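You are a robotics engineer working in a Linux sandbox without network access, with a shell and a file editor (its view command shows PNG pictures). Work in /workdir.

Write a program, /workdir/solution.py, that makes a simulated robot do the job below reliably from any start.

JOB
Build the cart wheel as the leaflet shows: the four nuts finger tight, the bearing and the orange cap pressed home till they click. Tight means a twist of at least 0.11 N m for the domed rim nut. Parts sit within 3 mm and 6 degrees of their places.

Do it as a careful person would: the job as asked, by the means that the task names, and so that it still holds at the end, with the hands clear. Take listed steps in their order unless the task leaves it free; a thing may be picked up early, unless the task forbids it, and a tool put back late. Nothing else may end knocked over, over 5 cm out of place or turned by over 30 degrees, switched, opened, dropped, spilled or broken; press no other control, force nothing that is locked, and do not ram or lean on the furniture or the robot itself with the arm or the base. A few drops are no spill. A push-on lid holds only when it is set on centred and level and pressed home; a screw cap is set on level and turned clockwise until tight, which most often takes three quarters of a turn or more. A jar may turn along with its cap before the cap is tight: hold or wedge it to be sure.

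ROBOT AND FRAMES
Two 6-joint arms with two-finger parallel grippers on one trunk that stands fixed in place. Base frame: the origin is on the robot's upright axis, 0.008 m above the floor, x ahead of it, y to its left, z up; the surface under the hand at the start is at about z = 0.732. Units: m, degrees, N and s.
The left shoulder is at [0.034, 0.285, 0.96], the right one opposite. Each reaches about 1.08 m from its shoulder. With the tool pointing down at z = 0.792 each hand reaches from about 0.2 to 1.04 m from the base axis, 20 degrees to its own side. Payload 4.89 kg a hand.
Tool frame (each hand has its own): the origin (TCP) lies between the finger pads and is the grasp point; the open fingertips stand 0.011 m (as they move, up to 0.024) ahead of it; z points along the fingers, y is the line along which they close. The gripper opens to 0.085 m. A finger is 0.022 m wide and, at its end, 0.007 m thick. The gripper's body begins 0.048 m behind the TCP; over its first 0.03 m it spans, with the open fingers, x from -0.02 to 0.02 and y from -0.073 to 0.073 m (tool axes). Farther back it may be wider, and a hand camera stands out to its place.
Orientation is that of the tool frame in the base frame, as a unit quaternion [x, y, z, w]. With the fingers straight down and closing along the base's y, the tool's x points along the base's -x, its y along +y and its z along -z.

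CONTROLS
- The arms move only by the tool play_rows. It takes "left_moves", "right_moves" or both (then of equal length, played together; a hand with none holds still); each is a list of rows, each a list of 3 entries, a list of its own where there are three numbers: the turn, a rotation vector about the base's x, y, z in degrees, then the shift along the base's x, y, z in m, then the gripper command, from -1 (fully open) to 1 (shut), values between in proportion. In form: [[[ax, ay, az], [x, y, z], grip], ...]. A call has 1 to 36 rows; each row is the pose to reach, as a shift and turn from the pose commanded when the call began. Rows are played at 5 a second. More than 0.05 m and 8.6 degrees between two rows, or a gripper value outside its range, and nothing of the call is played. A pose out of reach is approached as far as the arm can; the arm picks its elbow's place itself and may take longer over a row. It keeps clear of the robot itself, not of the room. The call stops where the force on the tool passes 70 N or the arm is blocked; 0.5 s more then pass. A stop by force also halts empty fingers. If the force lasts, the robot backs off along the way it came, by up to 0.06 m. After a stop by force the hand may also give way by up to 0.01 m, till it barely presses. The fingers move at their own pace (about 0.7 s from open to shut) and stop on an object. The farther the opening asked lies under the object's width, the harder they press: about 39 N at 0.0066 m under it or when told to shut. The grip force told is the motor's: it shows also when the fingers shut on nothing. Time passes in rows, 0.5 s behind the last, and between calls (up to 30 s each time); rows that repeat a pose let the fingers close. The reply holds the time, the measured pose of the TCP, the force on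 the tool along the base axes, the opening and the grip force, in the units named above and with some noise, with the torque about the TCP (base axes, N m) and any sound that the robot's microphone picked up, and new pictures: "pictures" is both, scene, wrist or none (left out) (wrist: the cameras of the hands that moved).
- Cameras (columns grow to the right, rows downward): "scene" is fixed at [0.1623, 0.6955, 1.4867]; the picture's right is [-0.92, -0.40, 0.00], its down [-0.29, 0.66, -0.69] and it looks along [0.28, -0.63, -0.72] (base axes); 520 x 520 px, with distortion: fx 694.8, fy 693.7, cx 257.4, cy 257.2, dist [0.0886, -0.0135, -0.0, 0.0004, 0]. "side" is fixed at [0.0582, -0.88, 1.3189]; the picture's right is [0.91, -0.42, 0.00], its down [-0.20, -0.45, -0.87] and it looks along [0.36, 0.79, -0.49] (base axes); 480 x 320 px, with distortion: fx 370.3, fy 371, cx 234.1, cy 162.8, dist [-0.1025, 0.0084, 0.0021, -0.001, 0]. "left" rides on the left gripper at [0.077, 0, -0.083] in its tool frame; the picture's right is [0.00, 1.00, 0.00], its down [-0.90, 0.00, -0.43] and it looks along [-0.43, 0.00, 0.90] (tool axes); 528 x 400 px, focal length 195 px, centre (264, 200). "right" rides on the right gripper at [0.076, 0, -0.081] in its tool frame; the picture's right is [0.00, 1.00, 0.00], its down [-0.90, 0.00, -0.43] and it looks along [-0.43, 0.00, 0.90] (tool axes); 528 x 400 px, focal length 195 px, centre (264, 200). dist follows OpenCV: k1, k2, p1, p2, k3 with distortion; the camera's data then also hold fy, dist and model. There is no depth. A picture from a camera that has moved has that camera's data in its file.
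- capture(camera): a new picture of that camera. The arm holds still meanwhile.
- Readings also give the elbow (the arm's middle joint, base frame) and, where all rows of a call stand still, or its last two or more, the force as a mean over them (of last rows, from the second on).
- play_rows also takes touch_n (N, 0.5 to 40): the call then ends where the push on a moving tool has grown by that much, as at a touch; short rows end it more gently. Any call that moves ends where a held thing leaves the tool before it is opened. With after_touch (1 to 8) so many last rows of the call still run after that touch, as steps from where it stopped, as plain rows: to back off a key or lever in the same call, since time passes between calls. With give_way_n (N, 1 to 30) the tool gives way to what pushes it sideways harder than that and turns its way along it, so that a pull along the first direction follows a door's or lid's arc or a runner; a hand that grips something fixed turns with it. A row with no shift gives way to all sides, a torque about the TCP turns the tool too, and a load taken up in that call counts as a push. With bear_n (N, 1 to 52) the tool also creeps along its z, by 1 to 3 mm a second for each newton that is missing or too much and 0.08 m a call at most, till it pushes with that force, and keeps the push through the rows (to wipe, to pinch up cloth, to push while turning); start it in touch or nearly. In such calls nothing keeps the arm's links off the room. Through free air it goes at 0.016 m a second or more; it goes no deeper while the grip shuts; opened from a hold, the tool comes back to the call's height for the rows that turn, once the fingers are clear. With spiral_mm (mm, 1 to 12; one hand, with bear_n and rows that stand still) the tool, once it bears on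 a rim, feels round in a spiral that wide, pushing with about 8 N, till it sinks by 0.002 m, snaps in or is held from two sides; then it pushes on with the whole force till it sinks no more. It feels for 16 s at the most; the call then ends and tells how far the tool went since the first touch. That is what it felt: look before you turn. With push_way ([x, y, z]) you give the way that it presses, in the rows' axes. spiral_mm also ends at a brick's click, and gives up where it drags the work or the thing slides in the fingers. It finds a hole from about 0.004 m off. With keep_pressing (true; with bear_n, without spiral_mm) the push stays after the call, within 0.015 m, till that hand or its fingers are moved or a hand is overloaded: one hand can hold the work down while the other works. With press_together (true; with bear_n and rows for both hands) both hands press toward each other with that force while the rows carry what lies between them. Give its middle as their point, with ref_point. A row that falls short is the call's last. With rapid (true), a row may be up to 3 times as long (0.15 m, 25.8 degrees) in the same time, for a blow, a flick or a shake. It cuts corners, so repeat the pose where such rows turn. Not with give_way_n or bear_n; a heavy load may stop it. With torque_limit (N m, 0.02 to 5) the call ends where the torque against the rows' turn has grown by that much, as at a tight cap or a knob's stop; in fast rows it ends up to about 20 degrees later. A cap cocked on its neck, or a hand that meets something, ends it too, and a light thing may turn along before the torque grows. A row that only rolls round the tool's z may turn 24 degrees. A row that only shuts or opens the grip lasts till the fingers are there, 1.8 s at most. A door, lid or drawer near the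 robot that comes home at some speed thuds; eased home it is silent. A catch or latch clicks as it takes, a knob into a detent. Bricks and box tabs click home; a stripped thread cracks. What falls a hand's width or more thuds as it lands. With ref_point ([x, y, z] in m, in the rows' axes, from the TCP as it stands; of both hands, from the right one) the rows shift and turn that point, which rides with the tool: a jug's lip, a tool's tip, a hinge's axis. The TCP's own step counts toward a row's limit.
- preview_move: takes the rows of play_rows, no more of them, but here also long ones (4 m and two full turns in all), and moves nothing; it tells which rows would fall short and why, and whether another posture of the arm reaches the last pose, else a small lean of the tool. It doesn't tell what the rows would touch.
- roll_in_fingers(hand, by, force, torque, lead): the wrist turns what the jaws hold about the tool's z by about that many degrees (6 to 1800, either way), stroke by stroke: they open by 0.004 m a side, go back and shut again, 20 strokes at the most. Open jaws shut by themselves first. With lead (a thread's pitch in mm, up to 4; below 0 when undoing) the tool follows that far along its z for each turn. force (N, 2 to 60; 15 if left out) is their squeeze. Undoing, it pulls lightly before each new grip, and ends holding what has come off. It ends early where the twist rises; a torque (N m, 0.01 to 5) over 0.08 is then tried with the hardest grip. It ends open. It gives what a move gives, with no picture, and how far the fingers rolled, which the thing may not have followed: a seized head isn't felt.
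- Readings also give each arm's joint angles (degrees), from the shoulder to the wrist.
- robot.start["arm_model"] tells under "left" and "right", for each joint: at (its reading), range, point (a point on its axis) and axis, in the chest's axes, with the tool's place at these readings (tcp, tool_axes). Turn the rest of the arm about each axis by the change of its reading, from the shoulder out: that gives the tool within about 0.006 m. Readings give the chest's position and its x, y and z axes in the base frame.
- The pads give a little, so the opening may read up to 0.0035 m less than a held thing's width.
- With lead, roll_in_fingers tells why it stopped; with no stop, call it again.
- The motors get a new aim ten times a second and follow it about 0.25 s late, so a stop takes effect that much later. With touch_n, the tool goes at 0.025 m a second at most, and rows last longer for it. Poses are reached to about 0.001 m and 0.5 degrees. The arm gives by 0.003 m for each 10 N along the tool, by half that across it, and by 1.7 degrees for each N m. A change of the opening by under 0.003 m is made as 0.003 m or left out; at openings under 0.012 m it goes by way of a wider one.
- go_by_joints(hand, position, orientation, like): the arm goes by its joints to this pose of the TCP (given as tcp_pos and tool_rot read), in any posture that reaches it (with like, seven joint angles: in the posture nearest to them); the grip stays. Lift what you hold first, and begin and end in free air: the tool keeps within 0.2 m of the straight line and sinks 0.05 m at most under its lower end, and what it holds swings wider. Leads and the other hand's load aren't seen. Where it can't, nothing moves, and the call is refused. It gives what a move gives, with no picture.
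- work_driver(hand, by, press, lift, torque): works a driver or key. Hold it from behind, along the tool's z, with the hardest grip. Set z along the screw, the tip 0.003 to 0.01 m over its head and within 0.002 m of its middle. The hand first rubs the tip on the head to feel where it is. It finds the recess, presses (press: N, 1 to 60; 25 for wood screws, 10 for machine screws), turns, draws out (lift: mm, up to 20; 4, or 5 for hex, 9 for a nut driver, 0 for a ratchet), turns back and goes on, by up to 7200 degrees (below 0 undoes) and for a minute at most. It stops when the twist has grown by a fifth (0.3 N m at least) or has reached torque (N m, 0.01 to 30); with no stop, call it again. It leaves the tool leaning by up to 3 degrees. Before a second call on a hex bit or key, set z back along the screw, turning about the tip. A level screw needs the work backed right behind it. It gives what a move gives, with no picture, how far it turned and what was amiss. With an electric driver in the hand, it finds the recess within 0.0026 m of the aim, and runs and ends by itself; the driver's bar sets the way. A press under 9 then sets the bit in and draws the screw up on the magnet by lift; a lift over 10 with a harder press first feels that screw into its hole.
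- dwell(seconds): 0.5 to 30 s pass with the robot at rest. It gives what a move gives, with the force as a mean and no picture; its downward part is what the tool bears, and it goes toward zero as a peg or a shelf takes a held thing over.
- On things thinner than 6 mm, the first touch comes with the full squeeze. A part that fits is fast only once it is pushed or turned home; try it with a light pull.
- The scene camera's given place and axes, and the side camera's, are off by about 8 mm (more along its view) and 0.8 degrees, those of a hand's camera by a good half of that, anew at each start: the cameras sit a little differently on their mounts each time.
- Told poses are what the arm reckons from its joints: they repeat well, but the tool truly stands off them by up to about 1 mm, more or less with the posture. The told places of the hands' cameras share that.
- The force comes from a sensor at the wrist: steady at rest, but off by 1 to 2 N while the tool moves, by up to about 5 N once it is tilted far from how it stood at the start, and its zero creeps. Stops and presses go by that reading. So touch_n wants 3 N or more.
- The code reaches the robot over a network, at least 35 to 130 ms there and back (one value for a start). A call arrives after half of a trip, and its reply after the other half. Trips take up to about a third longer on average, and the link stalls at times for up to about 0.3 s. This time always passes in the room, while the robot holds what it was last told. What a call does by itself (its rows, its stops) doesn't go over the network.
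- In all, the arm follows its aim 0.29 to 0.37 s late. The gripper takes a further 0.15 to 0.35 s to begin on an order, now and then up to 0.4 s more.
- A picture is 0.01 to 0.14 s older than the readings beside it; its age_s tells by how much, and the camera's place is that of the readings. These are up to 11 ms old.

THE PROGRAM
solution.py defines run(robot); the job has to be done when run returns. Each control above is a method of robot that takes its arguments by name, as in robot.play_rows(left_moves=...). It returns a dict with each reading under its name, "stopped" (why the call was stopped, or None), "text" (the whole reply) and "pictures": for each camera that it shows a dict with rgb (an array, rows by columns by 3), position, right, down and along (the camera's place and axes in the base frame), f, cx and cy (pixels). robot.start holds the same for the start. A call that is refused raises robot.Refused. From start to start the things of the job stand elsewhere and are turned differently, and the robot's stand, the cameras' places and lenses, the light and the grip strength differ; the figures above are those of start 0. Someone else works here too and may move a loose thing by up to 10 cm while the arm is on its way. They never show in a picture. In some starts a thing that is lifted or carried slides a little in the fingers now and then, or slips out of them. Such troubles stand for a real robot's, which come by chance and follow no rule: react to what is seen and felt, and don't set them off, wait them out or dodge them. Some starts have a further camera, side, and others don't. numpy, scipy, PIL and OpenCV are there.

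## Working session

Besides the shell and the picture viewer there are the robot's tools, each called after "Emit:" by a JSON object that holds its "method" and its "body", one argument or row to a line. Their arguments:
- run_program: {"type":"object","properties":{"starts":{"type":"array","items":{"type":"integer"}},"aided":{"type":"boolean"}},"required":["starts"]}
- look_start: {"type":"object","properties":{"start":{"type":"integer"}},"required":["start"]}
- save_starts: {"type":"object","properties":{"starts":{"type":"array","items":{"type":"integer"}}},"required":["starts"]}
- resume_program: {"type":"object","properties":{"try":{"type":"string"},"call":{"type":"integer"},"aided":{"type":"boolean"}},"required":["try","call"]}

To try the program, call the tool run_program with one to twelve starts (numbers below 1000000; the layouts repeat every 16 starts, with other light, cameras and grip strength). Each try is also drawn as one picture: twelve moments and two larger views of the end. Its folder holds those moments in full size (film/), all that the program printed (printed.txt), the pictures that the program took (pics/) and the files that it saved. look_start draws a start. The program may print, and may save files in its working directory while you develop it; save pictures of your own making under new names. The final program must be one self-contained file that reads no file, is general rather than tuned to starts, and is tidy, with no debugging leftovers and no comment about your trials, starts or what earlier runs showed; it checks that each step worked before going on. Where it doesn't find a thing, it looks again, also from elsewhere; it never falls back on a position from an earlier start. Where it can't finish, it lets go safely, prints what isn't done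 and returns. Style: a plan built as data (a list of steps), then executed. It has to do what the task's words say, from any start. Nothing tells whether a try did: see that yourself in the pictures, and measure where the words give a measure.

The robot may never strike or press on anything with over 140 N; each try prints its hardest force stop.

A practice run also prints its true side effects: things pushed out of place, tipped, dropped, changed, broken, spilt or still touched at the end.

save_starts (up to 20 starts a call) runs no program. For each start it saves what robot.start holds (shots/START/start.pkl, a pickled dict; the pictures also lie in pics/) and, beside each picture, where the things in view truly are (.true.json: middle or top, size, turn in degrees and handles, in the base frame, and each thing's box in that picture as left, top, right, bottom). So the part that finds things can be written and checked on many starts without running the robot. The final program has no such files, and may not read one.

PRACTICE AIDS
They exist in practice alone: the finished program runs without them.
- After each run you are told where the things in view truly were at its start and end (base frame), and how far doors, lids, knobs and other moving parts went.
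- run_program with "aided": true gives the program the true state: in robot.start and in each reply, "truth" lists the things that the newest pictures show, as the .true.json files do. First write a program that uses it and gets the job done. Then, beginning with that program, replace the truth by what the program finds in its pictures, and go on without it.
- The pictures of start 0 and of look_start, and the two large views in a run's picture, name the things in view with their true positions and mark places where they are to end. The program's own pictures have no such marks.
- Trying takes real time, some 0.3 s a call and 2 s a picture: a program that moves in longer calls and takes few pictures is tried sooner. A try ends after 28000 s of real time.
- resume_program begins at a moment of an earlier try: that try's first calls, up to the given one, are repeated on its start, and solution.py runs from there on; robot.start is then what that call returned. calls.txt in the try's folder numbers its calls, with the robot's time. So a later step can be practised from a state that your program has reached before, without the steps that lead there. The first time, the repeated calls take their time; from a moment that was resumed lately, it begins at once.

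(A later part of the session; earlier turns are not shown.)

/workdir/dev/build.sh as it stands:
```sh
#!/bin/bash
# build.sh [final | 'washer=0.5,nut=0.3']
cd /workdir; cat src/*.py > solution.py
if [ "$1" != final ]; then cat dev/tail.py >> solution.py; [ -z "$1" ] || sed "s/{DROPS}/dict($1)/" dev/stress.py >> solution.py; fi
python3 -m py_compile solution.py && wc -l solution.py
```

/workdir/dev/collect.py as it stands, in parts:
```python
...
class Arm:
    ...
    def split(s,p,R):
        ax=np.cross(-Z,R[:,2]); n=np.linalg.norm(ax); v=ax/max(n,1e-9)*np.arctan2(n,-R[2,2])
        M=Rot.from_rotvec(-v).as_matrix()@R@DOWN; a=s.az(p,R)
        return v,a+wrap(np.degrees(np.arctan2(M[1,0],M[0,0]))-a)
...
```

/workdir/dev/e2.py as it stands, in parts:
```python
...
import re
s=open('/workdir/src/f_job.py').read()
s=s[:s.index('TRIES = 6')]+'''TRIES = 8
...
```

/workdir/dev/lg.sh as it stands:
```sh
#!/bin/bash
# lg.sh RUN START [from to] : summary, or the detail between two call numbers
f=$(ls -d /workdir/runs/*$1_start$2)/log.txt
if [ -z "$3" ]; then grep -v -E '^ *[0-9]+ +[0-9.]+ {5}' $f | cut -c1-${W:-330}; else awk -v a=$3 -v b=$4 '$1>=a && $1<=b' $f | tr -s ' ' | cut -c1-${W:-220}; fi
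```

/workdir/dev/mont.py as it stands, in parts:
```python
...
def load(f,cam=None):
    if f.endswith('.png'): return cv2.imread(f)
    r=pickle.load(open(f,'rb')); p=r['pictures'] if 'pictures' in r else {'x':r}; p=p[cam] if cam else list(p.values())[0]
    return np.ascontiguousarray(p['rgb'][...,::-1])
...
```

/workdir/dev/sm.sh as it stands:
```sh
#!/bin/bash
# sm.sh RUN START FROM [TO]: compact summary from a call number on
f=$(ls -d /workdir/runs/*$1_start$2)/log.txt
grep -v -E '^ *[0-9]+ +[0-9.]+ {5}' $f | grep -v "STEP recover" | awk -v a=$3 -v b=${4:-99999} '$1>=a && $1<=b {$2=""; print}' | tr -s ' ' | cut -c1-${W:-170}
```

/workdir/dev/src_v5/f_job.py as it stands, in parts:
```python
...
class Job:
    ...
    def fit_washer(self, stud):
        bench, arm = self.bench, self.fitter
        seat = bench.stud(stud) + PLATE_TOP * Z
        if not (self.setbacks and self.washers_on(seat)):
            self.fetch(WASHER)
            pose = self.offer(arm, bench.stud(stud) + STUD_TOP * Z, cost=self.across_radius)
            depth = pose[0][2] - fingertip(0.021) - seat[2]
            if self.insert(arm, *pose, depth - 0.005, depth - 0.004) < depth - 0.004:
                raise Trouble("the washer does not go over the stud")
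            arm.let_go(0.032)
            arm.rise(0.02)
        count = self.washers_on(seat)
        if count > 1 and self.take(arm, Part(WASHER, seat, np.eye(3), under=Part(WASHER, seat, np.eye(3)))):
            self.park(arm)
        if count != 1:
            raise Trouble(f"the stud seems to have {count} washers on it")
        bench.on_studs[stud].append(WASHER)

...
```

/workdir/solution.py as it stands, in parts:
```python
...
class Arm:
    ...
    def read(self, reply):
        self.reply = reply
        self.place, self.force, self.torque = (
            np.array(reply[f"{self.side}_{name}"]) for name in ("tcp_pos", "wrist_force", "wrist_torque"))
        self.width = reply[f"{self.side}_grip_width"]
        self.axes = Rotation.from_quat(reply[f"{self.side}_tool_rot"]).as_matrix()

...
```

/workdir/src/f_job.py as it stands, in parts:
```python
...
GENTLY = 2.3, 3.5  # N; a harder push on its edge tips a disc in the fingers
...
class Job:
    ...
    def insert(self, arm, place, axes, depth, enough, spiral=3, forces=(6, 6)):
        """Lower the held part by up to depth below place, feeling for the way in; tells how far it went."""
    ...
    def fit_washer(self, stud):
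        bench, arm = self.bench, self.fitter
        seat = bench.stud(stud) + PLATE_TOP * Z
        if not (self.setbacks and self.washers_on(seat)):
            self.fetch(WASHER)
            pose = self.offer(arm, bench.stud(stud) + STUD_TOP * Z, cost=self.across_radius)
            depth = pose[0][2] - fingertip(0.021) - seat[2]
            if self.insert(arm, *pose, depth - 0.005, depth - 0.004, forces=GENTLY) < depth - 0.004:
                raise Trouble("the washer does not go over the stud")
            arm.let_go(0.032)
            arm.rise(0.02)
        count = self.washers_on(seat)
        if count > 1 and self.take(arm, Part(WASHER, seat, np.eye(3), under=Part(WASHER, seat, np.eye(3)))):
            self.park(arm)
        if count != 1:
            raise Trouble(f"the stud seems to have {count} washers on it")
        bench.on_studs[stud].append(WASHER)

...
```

Emit:
{"method": "resume_program", "body": {
  "try": "055_start3019",
  "call": 211,
  "aided": true
}}

```text
start 3019: the program ran to its end; ended at 377 s after 2 calls; force stops 0; side effects: wh plate is still touched; wh washer is still touched; picture: runs/059_start3019/film.png
truly, at the start (base frame, m): flat-free tyre middle [0.395, 0.258, 0.776], turned -1.0 degrees; rim face plate middle [0.553, -0.278, 0.756], turned -64.0 degrees; bearing spacer tube middle [0.342, -0.391, 0.771], turned -157.0 degrees; rim washer middle [0.33, 0.052, 0.759], turned -84.0 degrees; rim washer middle [0.336, -0.01, 0.759], turned -84.0 degrees; rim washer middle [0.342, -0.071, 0.759], turned -84.0 degrees; rim washer middle [0.348, -0.133, 0.759], turned -84.0 degrees; wheel bearing middle [0.653, -0.494, 0.744], turned -131.0 degrees; hub dust cap middle [0.496, -0.493, 0.743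], turned -82.0 degrees; domed rim nut middle [0.393, -0.178, 0.756], turned 173.0 degrees; domed rim nut middle [0.596, -0.432, 0.756], turned -176.0 degrees; domed rim nut middle [0.338, -0.172, 0.756], turned 28.0 degrees; domed rim nut middle [0.419, -0.341, 0.756], turned -69.0 degrees; wheel rim middle [0.468, -0.04, 0.787], turned -84.0 degrees; cart wheel kit board middle [0.468, -0.04, 0.753], turned -84.0 degrees; cart wheel leaflet middle [0.802, -0.042, 0.87], turned -72.0 degrees
truly, at the end (base frame, m): flat-free tyre middle [0.467, -0.04, 0.779], turned -76.0 degrees; rim face plate middle [0.468, -0.04, 0.812], turned -84.0 degrees; bearing spacer tube middle [0.342, -0.391, 0.771], turned -157.0 degrees; rim washer middle [0.33, 0.052, 0.759], turned -84.0 degrees; rim washer middle [0.502, 0.002, 0.815], turned 178.0 degrees; rim washer middle [0.348, -0.133, 0.761], turned -62.0 degrees; rim washer middle [0.348, -0.133, 0.759], turned -84.0 degrees; wheel bearing middle [0.653, -0.494, 0.744], turned -131.0 degrees; hub dust cap middle [0.496, -0.493, 0.743], turned -82.0 degrees; domed rim nut middle [0.396, -0.227, 0.756], turned 175.0 degrees; domed rim nut middle [0.596, -0.432, 0.756], turned -176.0 degrees; domed rim nut middle [0.338, -0.172, 0.756], turned 28.0 degrees; domed rim nut middle [0.419, -0.341, 0.756], turned -69.0 degrees; wheel rim middle [0.468, -0.04, 0.787], turned -84.0 degrees; cart wheel kit board middle [0.468, -0.04, 0.753], turned -84.0 degrees; cart wheel leaflet middle [0.802, -0.042, 0.87], turned -72.0 degrees
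[0.5022 0.0014 0.8394] [-1.1, 0.5, 0.6] 0.0228 18.1 ([0.503, 0.002, 0.822], 0) ["stopped in row 7 (right hand): the force on the tool changed by as much as was asked; the commanded pose now lies on the row's line, as far along as the tool go"]
[0.5023 0.0014 0.8395] [-0.9, 0.5, 0.5] 0.0228 17.4 ([0.503, 0.002, 0.822], 0) []
[0.5016 0.0012 0.8325] [-0.9, 0.4, -0.1] 0.0228 18.0 ([0.502, 0.002, 0.815], 1) ['the right tool went since the first touch: [-0.0005, -0.0001, -0.0069]', 'stopped in row 4 (right hand): it sank and bears again, or is held from two sides; the commanded pose is now the measured one']
```

```bash
cd /workdir && dev/build.sh final; cat dev/exp_bearing.py
```

```text
1649 solution.py

def _tilt(arm):
    t = _true("bearing", arm.place); return t["tilt"] if t else -1
def _trial(job, k, rng, out):
    arm, bench = job.fitter, job.bench
    job.measure_wheel()
    job.fetch(BEARING)
    off = heading(rng.uniform(0, 360)) * rng.uniform(0.0005, 0.0012)
    place, axes = job.offer(arm, bench.centre + off + HUB_TOP * Z, cost=lambda place, axes: job.off_gap(axes))
    d = lambda: (place[2] - arm.place[2]) * 1e3
    job.insert(arm, place, axes, 0.006, 0, tries=0)
    rec = [f"{d():.1f}/{_tilt(arm)}"]
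    how = "ABCD"[k % 4]
    for _ in range(2):
        if d() < 4.5:
            if how == "A": arm.play([arm.aim] * 4, bear_n=6, spiral_mm=3)
            if how == "B": arm.play([arm.aim] * 4, bear_n=3, spiral_mm=2)
            if how == "D": arm.play([arm.aim] * 4, bear_n=2, spiral_mm=2)
            if how == "C":
                p0 = arm.place - 0.0012 * Z
                arm.play([(p0 + 0.0012 * np.sin(np.pi * i / 24) * heading(45. * i), axes) for i in range(25)])
                arm.lower(at_height(p0, place[2] - 0.006), axes, 0.003, force=3)
            rec.append(f"{d():.1f}/{_tilt(arm)}")
    if d() >= 4.5 and len(rec) > 1:
        arm.lower(at_height(arm.place, place[2] - 0.006), axes, 0.003, force=3); rec.append(f"L{d():.1f}/{_tilt(arm)}")
    print(_S["n"], how, *rec, file=out)
    arm.rise(0.012, step=0.002)
    job.park(arm)
def _exp(job):
    rng = np.random.default_rng(1); out = open("exp.txt", "w", buffering=1)
    for k in range(40):
        try:
            job.recover(); _trial(job, k, rng, out)
        except Trouble as t: print(_S["n"], "T", t, file=out)
Job._exp = _exp
PLAN[9:] = [("t", Job.fit_tube), ("e", Job._exp)]
```

```bash
cd /workdir && cmp solution.py dev/final_055.py && cp -r src dev/src_v5 && python3 - <<'EOF'
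p='src/f_job.py'; s=open(p).read()
a="self.insert(arm, *pose, depth - 0.005, depth - 0.004) < depth - 0.004"
assert s.count(a)==1
open(p,'w').write(s.replace(a,"self.insert(arm, *pose, depth - 0.005, depth - 0.004, forces=GENTLY) < depth - 0.004"))
EOF
dev/build.sh
```

```text
1732 solution.py
```

Emit:
{"method": "run_program", "body": {
  "starts": [3020,3021,3022,3023,3028,3034],
  "aided": true
}}

```text
start 3020: the program ran to its end; ended at 1109 s after 624 calls; force stops 0; side effects: none; picture: runs/060_start3020/film.png
truly, at the start (base frame, m): flat-free tyre middle [0.611, 0.291, 0.777], turned 68.0 degrees; rim face plate middle [0.777, -0.304, 0.758], turned -165.0 degrees; bearing spacer tube middle [0.687, -0.48, 0.76], turned -156.0 degrees; rim washer middle [0.585, 0.065, 0.761], turned -85.0 degrees; rim washer middle [0.59, 0.003, 0.761], turned -85.0 degrees; rim washer middle [0.596, -0.059, 0.761], turned -85.0 degrees; rim washer middle [0.601, -0.12, 0.761], turned -85.0 degrees; wheel bearing middle [0.771, -0.512, 0.745], turned -19.0 degrees; hub dust cap middle [0.611, -0.368, 0.757], turned -84.0 degrees; domed rim nut middle [0.567, -0.231, 0.745], turned -34.0 degrees; domed rim nut middle [0.907, -0.472, 0.745], turned -75.0 degrees; domed rim nut middle [0.641, -0.22, 0.757], turned -39.0 degrees; domed rim nut middle [0.612, -0.288, 0.757], turned 75.0 degrees; wheel rim middle [0.722, -0.028, 0.789], turned -85.0 degrees; cart wheel kit board middle [0.722, -0.028, 0.755], turned -85.0 degrees
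truly, at the end (base frame, m): flat-free tyre middle [0.722, -0.028, 0.78], turned -7.0 degrees; rim face plate middle [0.722, -0.029, 0.814], turned -175.0 degrees; bearing spacer tube middle [0.722, -0.029, 0.794], turned -149.0 degrees; rim washer middle [0.68, 0.006, 0.811], turned -71.0 degrees; rim washer middle [0.757, 0.012, 0.811], turned -47.0 degrees; rim washer middle [0.688, -0.07, 0.811], turned -93.0 degrees; rim washer middle [0.764, -0.063, 0.811], turned -146.0 degrees; wheel bearing middle [0.722, -0.029, 0.822], turned -5.0 degrees; hub dust cap middle [0.722, -0.029, 0.828], turned -70.0 degrees; domed rim nut middle [0.687, -0.07, 0.82], turned -73.0 degrees; domed rim nut middle [0.763, -0.063, 0.82], turned -17.0 degrees; domed rim nut middle [0.757, 0.013, 0.82], turned -11.0 degrees; domed rim nut middle [0.68, 0.006, 0.82], turned -5.0 degrees
The wheel is built.
440:nut slipped out of fingers;

start 3021: the program ran to its end; ended at 1163 s after 612 calls; force stops 0; side effects: none; picture: runs/060_start3021/film.png
truly, at the start (base frame, m): flat-free tyre middle [0.51, 0.383, 0.785], turned 122.0 degrees; rim face plate middle [0.694, -0.138, 0.765], turned 99.0 degrees; bearing spacer tube middle [0.473, -0.247, 0.78], turned 159.0 degrees; rim washer middle [0.455, 0.174, 0.768], turned -83.0 degrees; rim washer middle [0.462, 0.113, 0.768], turned -83.0 degrees; rim washer middle [0.469, 0.051, 0.768], turned -83.0 degrees; rim washer middle [0.476, -0.01, 0.768], turned -83.0 degrees; wheel bearing middle [0.78, -0.304, 0.765], turned -9.0 degrees; hub dust cap middle [0.681, -0.407, 0.752], turned -40.0 degrees; domed rim nut middle [0.466, -0.288, 0.753], turned 139.0 degrees; domed rim nut middle [0.595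, -0.406, 0.753], turned -53.0 degrees; domed rim nut middle [0.495, -0.067, 0.765], turned -64.0 degrees; domed rim nut middle [0.548, -0.249, 0.765], turned -102.0 degrees; wheel rim middle [0.594, 0.085, 0.796], turned -83.0 degrees; cart wheel kit board middle [0.594, 0.085, 0.762], turned -83.0 degrees; cart wheel leaflet middle [0.91, 0.062, 0.879], turned -81.0 degrees
truly, at the end (base frame, m): flat-free tyre middle [0.595, 0.085, 0.788], turned 32.0 degrees; rim face plate middle [0.595, 0.085, 0.821], turned 97.0 degrees; bearing spacer tube middle [0.594, 0.085, 0.802], turned 158.0 degrees; rim washer middle [0.552, 0.118, 0.818], turned -76.0 degrees; rim washer middle [0.637, 0.052, 0.818], turned -143.0 degrees; wheel bearing middle [0.595, 0.085, 0.83], turned 17.0 degrees; hub dust cap middle [0.595, 0.085, 0.835], turned -25.0 degrees; domed rim nut middle [0.552, 0.118, 0.828], turned 7.0 degrees; domed rim nut middle [0.637, 0.052, 0.828], turned -2.0 degrees; domed rim nut middle [0.628, 0.128, 0.828], turned 64.0 degrees; domed rim nut middle [0.562, 0.042, 0.828], turned 6.0 degrees
The wheel is built.

start 3022: the program ran to its end; ended at 1059 s after 588 calls; force stops 0; side effects: none; picture: runs/060_start3022/film.png
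truly, at the start (base frame, m): flat-free tyre middle [0.496, 0.259, 0.769], turned 14.0 degrees; rim face plate middle [0.672, -0.257, 0.75], turned -64.0 degrees; bearing spacer tube middle [0.552, -0.489, 0.752], turned 169.0 degrees; rim washer middle [0.444, 0.069, 0.753], turned -84.0 degrees; rim washer middle [0.451, 0.008, 0.753], turned -84.0 degrees; rim washer middle [0.458, -0.054, 0.753], turned -84.0 degrees; rim washer middle [0.465, -0.115, 0.753], turned -84.0 degrees; wheel bearing middle [0.647, -0.413, 0.75], turned -94.0 degrees; hub dust cap middle [0.519, -0.281, 0.749], turned 104.0 degrees; domed rim nut middle [0.527, -0.164, 0.75], turned 125.0 degrees; domed rim nut middle [0.541, -0.34, 0.75], turned 105.0 degrees; domed rim nut middle [0.483, -0.233, 0.752], turned -58.0 degrees; domed rim nut middle [0.466, -0.398, 0.75], turned -33.0 degrees; wheel rim middle [0.583, -0.021, 0.781], turned -84.0 degrees; cart wheel kit board middle [0.583, -0.021, 0.747], turned -84.0 degrees
truly, at the end (base frame, m): flat-free tyre middle [0.583, -0.02, 0.772], turned -63.0 degrees; rim face plate middle [0.584, -0.021, 0.806], turned -84.0 degrees; bearing spacer tube middle [0.583, -0.022, 0.786], turned -156.0 degrees; rim washer middle [0.541, 0.013, 0.803], turned -69.0 degrees; rim washer middle [0.617, 0.021, 0.803], turned 178.0 degrees; rim washer middle [0.55, -0.063, 0.803], turned -91.0 degrees; rim washer middle [0.626, -0.054, 0.803], turned -144.0 degrees; wheel bearing middle [0.583, -0.021, 0.815], turned -76.0 degrees; hub dust cap middle [0.583, -0.021, 0.82], turned 104.0 degrees; domed rim nut middle [0.617, 0.021, 0.813], turned 1.0 degrees; domed rim nut middle [0.541, 0.013, 0.813], turned -61.0 degrees; domed rim nut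 middle [0.549, -0.063, 0.813], turned 115.0 degrees; domed rim nut middle [0.625, -0.055, 0.813], turned -11.0 degrees
The wheel is built.

start 3023: the program ran to its end; ended at 1131 s after 631 calls; force stops 0; side effects: none; picture: runs/060_start3023/film.png
truly, at the start (base frame, m): flat-free tyre middle [0.369, 0.373, 0.779], turned -85.0 degrees; rim face plate middle [0.526, -0.158, 0.759], turned -67.0 degrees; bearing spacer tube middle [0.317, -0.286, 0.773], turned -160.0 degrees; rim washer middle [0.315, 0.18, 0.762], turned -87.0 degrees; rim washer middle [0.319, 0.119, 0.762], turned -87.0 degrees; rim washer middle [0.323, 0.057, 0.762], turned -87.0 degrees; rim washer middle [0.327, -0.005, 0.762], turned -87.0 degrees; wheel bearing middle [0.637, -0.372, 0.747], turned 71.0 degrees; hub dust cap middle [0.386, -0.326, 0.758], turned -21.0 degrees; domed rim nut middle [0.385, -0.065, 0.759], turned 74.0 degrees; domed rim nut middle [0.367, -0.235, 0.759], turned -120.0 degrees; domed rim nut middle [0.305, -0.129, 0.759], turned 152.0 degrees; domed rim nut middle [0.439, -0.343, 0.759], turned -6.0 degrees; wheel rim middle [0.449, 0.083, 0.79], turned -87.0 degrees
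truly, at the end (base frame, m): flat-free tyre middle [0.449, 0.083, 0.781], turned -173.0 degrees; rim face plate middle [0.45, 0.083, 0.815], turned -87.0 degrees; bearing spacer tube middle [0.451, 0.083, 0.795], turned -91.0 degrees; rim washer middle [0.41, 0.119, 0.812], turned -72.0 degrees; rim washer middle [0.486, 0.123, 0.812], turned -169.0 degrees; rim washer middle [0.414, 0.042, 0.812], turned -94.0 degrees; rim washer middle [0.49, 0.047, 0.812], turned -148.0 degrees; wheel bearing middle [0.45, 0.083, 0.824], turned 74.0 degrees; hub dust cap middle [0.45, 0.083, 0.829], turned 31.0 degrees; domed rim nut middle [0.486, 0.123, 0.822], turned 10.0 degrees; domed rim nut middle [0.41, 0.119, 0.822], turned 11.0 degrees; domed rim nut middle [0.414, 0.043, 0.822], turned 67.0 degrees; domed rim nut middle [0.49, 0.047, 0.822], turned 6.0 degrees
The wheel is built.
565:spacer tube slipped out of fingers;

start 3028: the program ran to its end; ended at 1317 s after 753 calls; force stops 2, the hardest at 108 N; side effects: none; picture: runs/060_start3028/film.png
truly, at the start (base frame, m): flat-free tyre middle [0.553, 0.12, 0.776], turned 71.0 degrees; rim face plate middle [0.5, -0.388, 0.757], turned -77.0 degrees; bearing spacer tube middle [0.519, -0.607, 0.749], turned -4.0 degrees; rim washer middle [0.354, -0.018, 0.76], turned -97.0 degrees; rim washer middle [0.346, -0.079, 0.76], turned -97.0 degrees; rim washer middle [0.339, -0.141, 0.76], turned -97.0 degrees; rim washer middle [0.331, -0.202, 0.76], turned -97.0 degrees; wheel bearing middle [0.394, -0.568, 0.751], turned 93.0 degrees; hub dust cap middle [0.266, -0.49, 0.756], turned -130.0 degrees; domed rim nut middle [0.308, -0.261, 0.757], turned 87.0 degrees; domed rim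 nut middle [0.506, -0.536, 0.757], turned 126.0 degrees; domed rim nut middle [0.358, -0.247, 0.757], turned 100.0 degrees; domed rim nut middle [0.346, -0.415, 0.757], turned -137.0 degrees; wheel rim middle [0.468, -0.137, 0.788], turned -97.0 degrees; cart wheel kit board middle [0.468, -0.137, 0.754], turned -97.0 degrees; cart wheel leaflet middle [0.792, -0.233, 0.871], turned -101.0 degrees
truly, at the end (base frame, m): flat-free tyre middle [0.467, -0.137, 0.779], turned -5.0 degrees; rim face plate middle [0.468, -0.137, 0.813], turned -97.0 degrees; bearing spacer tube middle [0.468, -0.137, 0.793], turned -51.0 degrees; rim washer middle [0.426, -0.17, 0.81], turned -172.0 degrees; rim washer middle [0.435, -0.095, 0.81], turned -104.0 degrees; rim washer middle [0.511, -0.104, 0.81], turned -104.0 degrees; rim washer middle [0.501, -0.18, 0.81], turned -172.0 degrees; wheel bearing middle [0.468, -0.137, 0.822], turned 63.0 degrees; hub dust cap middle [0.468, -0.137, 0.827], turned -117.0 degrees; domed rim nut middle [0.426, -0.171, 0.82], turned -17.0 degrees; domed rim nut middle [0.501, -0.179, 0.82], turned -20.0 degrees; domed rim nut middle [0.51, -0.104, 0.82], turned 47.0 degrees; domed rim nut middle [0.434, -0.095, 0.82], turned -6.0 degrees
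The wheel is built.
138:stopped in row 14 (right hand): fo; 141:stopped in row 14 (right hand): fo;

start 3034: the program ran to its end; ended at 1286 s after 700 calls; force stops 0; side effects: none; picture: runs/060_start3034/film.png
truly, at the start (base frame, m): flat-free tyre middle [0.516, 0.291, 0.773], turned -17.0 degrees; rim face plate middle [0.527, -0.276, 0.754], turned -72.0 degrees; bearing spacer tube middle [0.519, -0.44, 0.768], turned 36.0 degrees; rim washer middle [0.352, 0.081, 0.757], turned -92.0 degrees; rim washer middle [0.349, 0.019, 0.757], turned -92.0 degrees; rim washer middle [0.346, -0.043, 0.757], turned -92.0 degrees; rim washer middle [0.344, -0.104, 0.757], turned -92.0 degrees; wheel bearing middle [0.317, -0.281, 0.753], turned -166.0 degrees; hub dust cap middle [0.652, -0.519, 0.741], turned 177.0 degrees; domed rim nut middle [0.366, -0.172, 0.753], turned 110.0 degrees; domed rim nut middle [0.303, -0.435, 0.753], turned 53.0 degrees; domed rim nut middle [0.323, -0.162, 0.753], turned -54.0 degrees; domed rim nut middle [0.319, -0.339, 0.753], turned 124.0 degrees; wheel rim middle [0.475, -0.029, 0.785], turned -92.0 degrees; cart wheel leaflet middle [0.823, -0.092, 0.867], turned -110.0 degrees; cart wheel kit board middle [0.475, -0.029, 0.751], turned -92.0 degrees
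truly, at the end (base frame, m): flat-free tyre middle [0.475, -0.028, 0.776], turned 105.0 degrees; rim face plate middle [0.476, -0.03, 0.81], turned -94.0 degrees; bearing spacer tube middle [0.476, -0.03, 0.79], turned 50.0 degrees; rim washer middle [0.435, -0.065, 0.807], turned -168.0 degrees; rim washer middle [0.44, 0.011, 0.807], turned -100.0 degrees; rim washer middle [0.516, 0.006, 0.807], turned -100.0 degrees; rim washer middle [0.512, -0.07, 0.807], turned -168.0 degrees; wheel bearing middle [0.475, -0.03, 0.818], turned -165.0 degrees; hub dust cap middle [0.475, -0.03, 0.823], turned 125.0 degrees; domed rim nut middle [0.516, 0.006, 0.816], turned 5.0 degrees; domed rim nut middle [0.511, -0.07, 0.816], turned -22.0 degrees; domed rim nut middle [0.435, -0.066, 0.816], turned -3.0 degrees; domed rim nut middle [0.44, 0.011, 0.816], turned 6.0 degrees
The wheel is built.
150:tyre does not go over rim;
```

```bash
cd /workdir && cp dev/final_055.py solution.py && python3 - <<'EOF'
import glob,re
for f in sorted(glob.glob('runs/060*/log.txt')):
    L=open(f).read().split('\n'); step=''; tz=[]
    for i,l in enumerate(L):
        if 'STEP' in l: step=l.split('STEP')[1].split()[0]
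        if step=='fit_washer' and 'feel_round' in l:
            print(f[14:-8],L[i].split()[0],re.sub(r'Tz=\S+|the force.*','',' '.join(L[i-1].split()[5:])),'|',re.sub(r'Tz=\S+|the right tool went since the first touch','',' '.join(l.split()[5:]))[:125], f"{float(l.split()[1])-float(L[i-1].split()[1]):.0f}s")
        if step=='fit_nut' and 'twist' in l and 'grip' in L[i+1] and 'rise' in L[i+2] and 'travel' in L[i+3]: tz.append(re.search(r'Tz=(\S+)',l)[1])
    print(f[14:-8],'final twists',tz,'clicks',sum(('click' in l or 'snap' in l) and 'press_home' in l for l in L))
EOF
```

```text
3020 214 [-37.2 38.5 92.2] F [0. 0. 2.]  w=21.2/18 held[-1. 0.2 0.1] tilt=0  | [-38.4 38.5 82.8] F [ 0. -0. 2.]  w=21.2/18 held[-0.9 -0. -0.3] tilt=0 : [-0.0011, 0.0002, -0.0092] it sank and bears again,  6s
3020 final twists ['0.28', '0.2', '0.21', '0.28'] clicks 2
3021 256 [ 39.1 -38.3 91.8] F [-1. 0. 1.]  w=21.3/21 held[-0.6 -0.3 0. ] tilt=1  | [ 38.1 -38.3 83.4] F [-0. 0. 1.]  w=21.3/20 held[-0.5 -0.2 -0.4] tilt=1 : [-0.0009, -0.0001, -0.0084] it sank and bears again 4s
3021 final twists ['0.22', '0.22', '0.27', '0.27'] clicks 2
3022 233 [-37.2 38.3 92. ] F [0. 0. 1.]  w=21.2/17 held[-0.2 -0.5 0.1] tilt=0  | [-37.7 38.3 83.3] F [0. 0. 1.]  w=21.2/17 held[0.1 0.5 0.4] tilt=0 : [-0.0004, -0.0002, -0.0087] it sank and bears again, or  4s
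3022 final twists ['0.25', '0.2', '0.22', '0.22'] clicks 2
3023 254 [-37.9 -38.8 89.7] F [0. 0. 1.]  w=22.8/19 held[ 0.5 -0. -2. ] tilt=1  | [-38.6 -39. 82.8] F [0. 0. 1.]  w=22.8/18 held[ 0.6 0.2 -1.9] tilt=0 : [-0.0006, -0.0004, -0.0066] it sank and bears again, o 4s
3023 275 [ 38.7 -38.8 92.3] F [-0. 1. 1.]  w=21.2/19 held[-0.4 0.6 0.6] tilt=0  | [ 38.3 -38.4 82.8] F [0. 0. 1.]  w=21.2/19 held[-0. 0. 0.1] tilt=1 : [-0.0004, 0.0003, -0.0092] it sank and bears again, or i 5s
3023 final twists ['0.28', '0.25', '0.29', '0.21'] clicks 2
3028 241 [39.2 38.8 89.8] F [-0. 0. 0.]  w=22.8/21 held[ 0.4 -0.1 -1.2] tilt=1  | [39.1 38.5 82.9] F [-1. 0. 1.]  w=22.8/21 held[ 0. 0.1 -2.1] tilt=1 : [-0.0003, -0.0003, -0.0068] it sank and bears again, or 3s
3028 262 [-37.8 38.8 89.7] F [-0. 0. 0.]  w=22.8/16 held[-0.6 0.3 -2.3] tilt=1  | [-38. 38.9 83.1] F [-0. -0. 0.]  w=22.8/16 held[-0.4 0.2 -1.9] tilt=1 : [-0.0001, -0.0001, -0.0065] it sank and bears again,  3s
3028 final twists ['0.27', '0.29', '0.29', '0.28'] clicks 2
3034 235 [-37.7 39.7 89.9] F [-1. 0. 1.]  w=22.7/19 held[-0.1 0.1 -2. ] tilt=0  | [-37.5 39.5 83. ] F [-1. 0. 2.]  w=22.7/19 held[-0.4 0. -1.9] tilt=0 : [0.0, -0.0001, -0.0068] it sank and bears again, or is 3s
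3034 final twists ['0.22', '0.23', '0.21', '0.22'] clicks 2
```

```bash
cd /workdir && W=200 dev/lg.sh 060 3028 126 150; echo; W=190 dev/lg.sh 060 3034 138 152
```

```text
 127 202.0 glide<travel r 5 [ -72.5 -146.1 75.7] F [0. 0. 0.] Tz=-0.01 w=29.3/0 PIC
 128 203.8 glide<travel r 5 [ -33.2 -185.8 75.6] F [-0. 0. 0.] Tz=0.0 w=29.3/0 PIC
 129 205.6 glide<travel r 5 [ -18.6 -132.5 75.9] F [-0. -0. 0.] Tz=-0.01 w=29.3/0 PIC
 129 205.6 inspect <washer [-128. -82. 9.] lean=0 s=0.96 err=[-0. -0.4 0.1] dyaw=67 tilt=0> <nut lying [ -96. -122. 0.] lean=0 s=0.92 err=[-0.4 0.2 0.1] dyaw=-91 tilt=90>
 130 205.6 choose_grasp rough=True lean=0 roll=1 open=24
 131 209.1 glide<travel r 8 [ -96.4 -122.6 51.8] F [0. 0. 0.] Tz=0.0 w=23.9/0 
 132 212.1 lower<close_on r 12 [ -96.2 -122.7 24.1] F [-0. 0. 1.] Tz=0.0 w=23.9/0 the force on the tool changed by as much 
 133 213.0 move<rise r 1 [ -96.2 -122.7 24.1] F [-0. -0. 0.] Tz=-0.01 w=23.9/0 
 134 214.4 grip<close_on r 1 [ -96.2 -122.4 24.4] F [-0. -0. 1.] Tz=0.01 w=14.8/42 
 135 216.0 grip<take r 1 [ -96.3 -122.4 24.4] F [-0. -0. 1.] Tz=-0.01 w=14.8/23 
 136 217.3 move<rise r 3 [ -96. -122.2 33.8] F [-0. -0. -1.] Tz=-0.02 w=14.8/22 
 136 217.3 take True 14.8
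 138 220.8 glide<travel r 17 [-119.9 178. 56.6] F [ 0. -0. -0.] Tz=-0.01 w=14.8/23 held[-0.4 0.1 -0.7] tilt=91 the force on the tool passed its limit a 
 138 220.8 TROUBLE clear_tyre_seat stopped in row 14 (right hand): the force on the tool passed its limit at 70 N (the readings are from after the stop); the commanded pose is now the measured one
 138 220.8 STEP clear_tyre_seat
 139 222.6 move<rise r 5 [-119.7 178. 77.1] F [ 0. 0. -1.] Tz=-0.02 w=14.8/23 held[-0.2 0. -0.2] tilt=90 
 141 226.1 glide<travel r 15 [-121.7 177.3 51.9] F [-3. -2. 2.] Tz=-0.01 w=14.8/23 held[-0.4 0.1 -0.4] tilt=90 the force on the tool passed its limit a 
 141 226.1 TROUBLE clear_tyre_seat stopped in row 14 (right hand): the force on the tool passed its limit at 108 N (the readings are from after the stop); the commanded pose is now the measured one
 141 226.1 STEP clear_tyre_seat
 142 227.9 move<rise r 5 [-120.5 178. 71.8] F [ 0. 0. -1.] Tz=-0.03 w=14.8/23 held[-0.8 0.3 -0.5] tilt=90 
 144 232.7 glide<travel r 19 [-122. 177.9 51.1] F [-17. -17. 40.] Tz=-0.15 w=14.8/22 held[-0.5 -0.1 -0.2] tilt=90 
 145 233.7 lower<put_down r 14 [-121.7 178.9 48.7] F [-2. -2. -2.] Tz=-0.01 w=14.8/23 held[-0.2 -0.4 -0.6] tilt=90 the force on the tool changed by as much 
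 146 235.0 grip<let_go r 1 [-121.4 178.6 50. ] F [-3. -4. 1.] Tz=-0.08 w=26.0/0 
 147 236.2 move<rise r 2 [-121.1 179.5 70.3] F [ 0. 0. -1.] Tz=-0.02 w=25.6/0 
 149 239.4 glide<travel r 11 [-170.8 -114.3 78.3] F [ 0. 0. -0.] Tz=-0.01 w=25.6/0 PIC
 150 241.1 glide<travel r 5 [-163.8 -169.9 75.5] F [-0. 0. 0.] Tz=0.0 w=25.6/0 PIC

 138 218.0 glide<travel l 5 [ 52.5 343.7 231. ] F [-0. 0. -0.] Tz=-0.02 w=85.1/0 PIC
 139 219.8 glide<travel l 5 [ 67.7 293.8 230.2] F [0. 0. 0.] Tz=-0.01 w=85.1/0 PIC
 139 219.8 find_big <tyre [ 27. 321. 0.] lean=0 s=0.95 err=[-0.5 -0.3 -0.8] dyaw=17 tilt=0>
 140 219.8 choose_grasp rough=False lean=0 roll=-3 open=75
 141 223.7 glide<travel l 9 [ 5.2 224.7 87.7] F [-0. 0. -0.] Tz=0.02 w=75.2/0 
 142 227.0 lower<close_on l 13 [ 5.2 223.8 44. ] F [-0. -0. 0.] Tz=0.02 w=75.2/0 
 143 229.2 grip<close_on l 1 [ 5. 223.9 44. ] F [ 1. 0. -0.] Tz=-0.17 w=51.2/39 
 144 231.3 move<rise l 7 [ 5. 223. 51.2] F [ 0. 1. -6.] Tz=-0.01 w=51.2/38 
 144 231.3 take True 51.2
 145 233.2 move<rise l 6 [ 5.4 223.1 82.6] F [-0. 0. -6.] Tz=-0.01 w=51.2/39 held[ 0.6 0.2 -0. ] tilt=0 
 147 236.7 glide<travel l 13 [-98. -5. 108.6] F [ 4. -0. -3.] Tz=0.03 w=48.6/38 held[ 4. -2.4 21.7] tilt=7 
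 148 237.7 lower<insert l 7 [-97.7 -4.8 108.3] F [ 5. 0. -6.] Tz=-0.01 w=48.6/37 held[ 3.7 -2.4 21.6] tilt=8 the force on the tool changed by as much 
 149 251.0 feel_round<insert l 4 [-99.9 -3.4 101. ] F [ 2. 2. -4.] Tz=-0.09 w=47.7/33 held[-0.4 -1.1 20.5] tilt=7 the left tool went since the first touch: [-0.0015, 0.002, -0.0051] it sank 
 150 260.7 feel_round<insert l 4 [-100.4 -4.8 96.1] F [ 2. -0. -4.] Tz=-0.07 w=47.4/31 held[-1.9 -1.9 19.7] tilt=6 the left tool went since the first touch: [-0.0005, -0.0014, -0.0047] it sa
 150 260.7 insert 3.6 of 20.0
 150 260.7 TROUBLE fit_tyre the tyre does not go over the rim
 150 260.7 STEP fit_tyre
 151 262.4 move<rise l 5 [-101.1 -5.2 114.8] F [ 0. 0. -6.] Tz=-0.02 w=47.4/32 held[-1.7 -1.4 19.9] tilt=6 
```

```bash
cd /workdir && W=210 dev/sm.sh 060 3028 40 215 | grep -E "find_big|inspect|take" | cut -c1-150; python3 - <<'EOF'
import pickle,glob,numpy as np
# when, and how far, were big parts moved by someone else?
for f in sorted(glob.glob('runs/0[3-6]*/shots.pkl')):
    last={}; out=[]
    try:
        with open(f,'rb') as h:
            while True:
                n,pic,_,_,truth,b=pickle.load(h)
                for t in truth or []:
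                    k=t['name'].split()[-1]
                    if k in('tyre','plate') and b:
                        c=np.array(t['centre'])
                        if k in last and np.linalg.norm(c-last[k][1])>0.012 and np.linalg.norm((c-b[0])[:2])>0.03: out.append(f"{k} {last[k][0]}-{n} {np.round((c-last[k][1])*1e3)}")
                        last[k]=(n,c)
    except Exception as e: pass
    if out: print(f[5:-10],out[:3])
EOF
ls runs/0[3-6]*/shots.pkl | wc -l
```

```text
41 STEP find_big tyre
49 find_big <tyre [ 53. 266. 0.] lean=0 s=0.94 err=[-0.9 0.7 0.1] dyaw=-71 tilt=0>
49 STEP find_big face plate
59 find_big <plate [ 61. -245. 0.] lean=0 s=0.80 err=[-0.1 -0. 0.1] dyaw=135 tilt=0>
77 inspect <nut lying [ -96. -122. 0.] lean=0 s=0.92 err=[-0.1 -0. 0.1] dyaw=-89 tilt=90> <washer [-128. -81. 9.] lean=0 s=0.90 err=[ 0. -0.2 0.1] dya
81 inspect <washer [-128. -19. 9.] lean=0 s=0.96 err=[-0.5 0.2 0.1] dyaw=90 tilt=0>
85 inspect <washer [-128. 43. 9.] lean=0 s=0.94 err=[ 0.2 -0.2 0.1] dyaw=90 tilt=0>
89 inspect <washer [-128. 105. 9.] lean=0 s=0.88 err=[-0.6 0.5 0.1] dyaw=90 tilt=0>
93 inspect <washer [-128. 43. 9.] lean=0 s=0.95 err=[ 0.1 -0. 0.1] dyaw=90 tilt=0>
98 take True 22.8
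107 inspect <washer [-128. 104. 9.] lean=0 s=0.96 err=[-0.3 -0.1 0.1] dyaw=67 tilt=0>
111 inspect <washer [-128. -19. 9.] lean=0 s=0.96 err=[-0.4 0.2 0.1] dyaw=90 tilt=0>
116 take True 22.8
125 inspect <washer [-128. -82. 9.] lean=0 s=0.97 err=[-0. -0.6 0.1] dyaw=67 tilt=0> <nut lying [ -96. -122. 0.] lean=0 s=0.91 err=[0.2 0.1 0.1] dyaw=
129 inspect <washer [-128. -82. 9.] lean=0 s=0.96 err=[-0. -0.4 0.1] dyaw=67 tilt=0> <nut lying [ -96. -122. 0.] lean=0 s=0.92 err=[-0.4 0.2 0.1] dyaw
136 take True 14.8
151 inspect <washer [-128. -81. 9.] lean=0 s=0.96 err=[ 0.3 -0.4 0.1] dyaw=67 tilt=0>
155 inspect
159 inspect
163 inspect <washer [-128. 104. 9.] lean=0 s=0.96 err=[-0.4 0.2 0.1] dyaw=67 tilt=0>
175 inspect <washer [-128. -81. 9.] lean=0 s=0.94 err=[ 0.2 -0.2 0.1] dyaw=67 tilt=0>
187 find_big <tyre [-16. 282. 0.] lean=0 s=0.93 err=[-0.6 -0.6 0.1] dyaw=-69 tilt=0>
192 take True 48.8
213 find_big <plate [ 62. -245. 0.] lean=0 s=0.82 err=[-0.1 0.6 0.1] dyaw=135 tilt=0>
030_start126 ['plate 135-147 [-20.  54.  27.]']
031_start126 ['plate 141-153 [-28.  74.  31.]', 'plate 163-176 [-92. 433. -31.]']
032_start129 ['tyre 124-133 [-33. -23.   0.]']
034_start130 ['plate 155-168 [-35. -25.   0.]']
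037_start129 ['plate 212-224 [-29. -26.   0.]', 'plate 240-248 [-53. -43.   0.]', 'plate 254-266 [29.  9.  0.]']
037_start132 ['plate 166-178 [-35. -18.   0.]']
038_start134 ['plate 146-158 [-46.  23.   0.]']
038_start135 ['plate 146-158 [-53. -15.   0.]']
038_start137 ['plate 40-42 [-36. -78.   0.]', 'plate 169-181 [ 9. 21.  0.]']
038_start138 ['plate 146-158 [-36. -23.   0.]']
039_start136 ['tyre 146-161 [   0. -170.   38.]', 'tyre 167-179 [ 62. 167. -38.]', 'plate 207-219 [-14.  41.   0.]']
039_start139 ['tyre 151-166 [ 11. -30.   0.]', 'plate 198-210 [-67. 180.  68.]', 'plate 228-240 [-15. 330. -68.]']
039_start140 ['plate 179-191 [  8. -27.   0.]', 'plate 193-205 [-7. 28.  0.]']
039_start141 ['plate 168-180 [-40. -44.   0.]']
039_start142 ['plate 165-177 [-86. 508.   0.]']
039_start143 ['tyre 139-154 [   3. -203.   39.]', 'tyre 160-172 [ 61. 182. -39.]', 'plate 200-212 [-29. -29.   0.]']
040_start146 ['plate 146-158 [-33. -25.   0.]']
040_start147 ['plate 180-188 [-58. -49.   0.]']
041_start149 ['plate 146-154 [-63.  10.   0.]']
041_start151 ['plate 146-158 [-52. -16.   0.]', 'plate 182-197 [ 32. 270. -56.]', 'plate 199-215 [-31.  33.   0.]']
041_start153 ['plate 165-177 [-26. 224.  70.]', 'plate 187-199 [-102.  283.  -70.]']
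046_start150 ['plate 171-184 [-125.   95.   39.]', 'plate 190-202 [-311.  273.  -39.]']
046_start2070 ['plate 165-177 [-415.  386.    0.]']
047_start155 ['plate 184-196 [-80. 507.   0.]']
047_start156 ['plate 220-231 [-19.  90.  30.]', 'plate 237-249 [ 22. -90. -30.]', 'plate 255-267 [  5. -31.   0.]']
047_start2070 ['plate 170-182 [-413.  386.    0.]']
048_start2070 ['plate 165-176 [-363.  327.   28.]', 'plate 178-190 [-74.  41. -28.]']
048_start2086 ['plate 165-178 [-415.  386.    0.]']
049_start158 ['plate 184-196 [-46. 267.  69.]', 'plate 210-222 [-39. 241. -69.]']
049_start159 ['tyre 158-171 [  80. -242.   42.]', 'tyre 173-185 [-17. 223. -42.]', 'plate 213-225 [-68. 209.  73.]']
049_start160 ['plate 165-177 [-54. 187.  68.]', 'plate 203-215 [  26. -216.  -68.]', 'plate 221-229 [-54.  34.   0.]']
049_start161 ['plate 184-196 [-71. 197.  72.]', 'plate 202-214 [  13. -229.  -72.]', 'plate 220-232 [  5. -31.   0.]']
050_start162 ['tyre 169-182 [  56. -204.   41.]', 'tyre 188-200 [ 21. 162. -41.]']
050_start163 ['tyre 158-171 [  36. -273.   41.]', 'tyre 177-189 [-24. 213. -41.]']
050_start164 ['tyre 159-172 [ -62. -205.   41.]', 'tyre 178-190 [  9. 216. -41.]']
050_start165 ['tyre 139-152 [   8. -188.   36.]', 'tyre 158-170 [  1. 124. -36.]']
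052_start166 ['plate 166-178 [-412.  386.    0.]']
053_start171 ['plate 184-196 [-80. 513.   0.]', 'plate 226-234 [-71.  30.   0.]', 'plate 254-265 [ 20. -89.   0.]']
053_start172 ['plate 267-275 [39. 38.  0.]', 'plate 281-293 [-44. -36.   0.]']
053_start174 ['plate 184-196 [-92. 509.   0.]', 'plate 198-206 [-59. -61.   0.]']
053_start175 ['plate 184-196 [-33. -28.   0.]']
053_start178 ['plate 165-177 [-34. -26.   0.]']
053_start179 ['plate 190-202 [-32. -26.   0.]']
054_start165 ['plate 161-175 [-41. 517.   0.]']
054_start171 ['plate 180-194 [-113.  507.    0.]']
054_start173 ['plate 161-172 [-35.  77.  34.]', 'plate 174-186 [  -4. -119.  -34.]']
060_start3028 ['tyre 88-89 [-70.  22.   0.]']
060_start3034 ['tyre 139-158 [-30. -52.   0.]']
93
```

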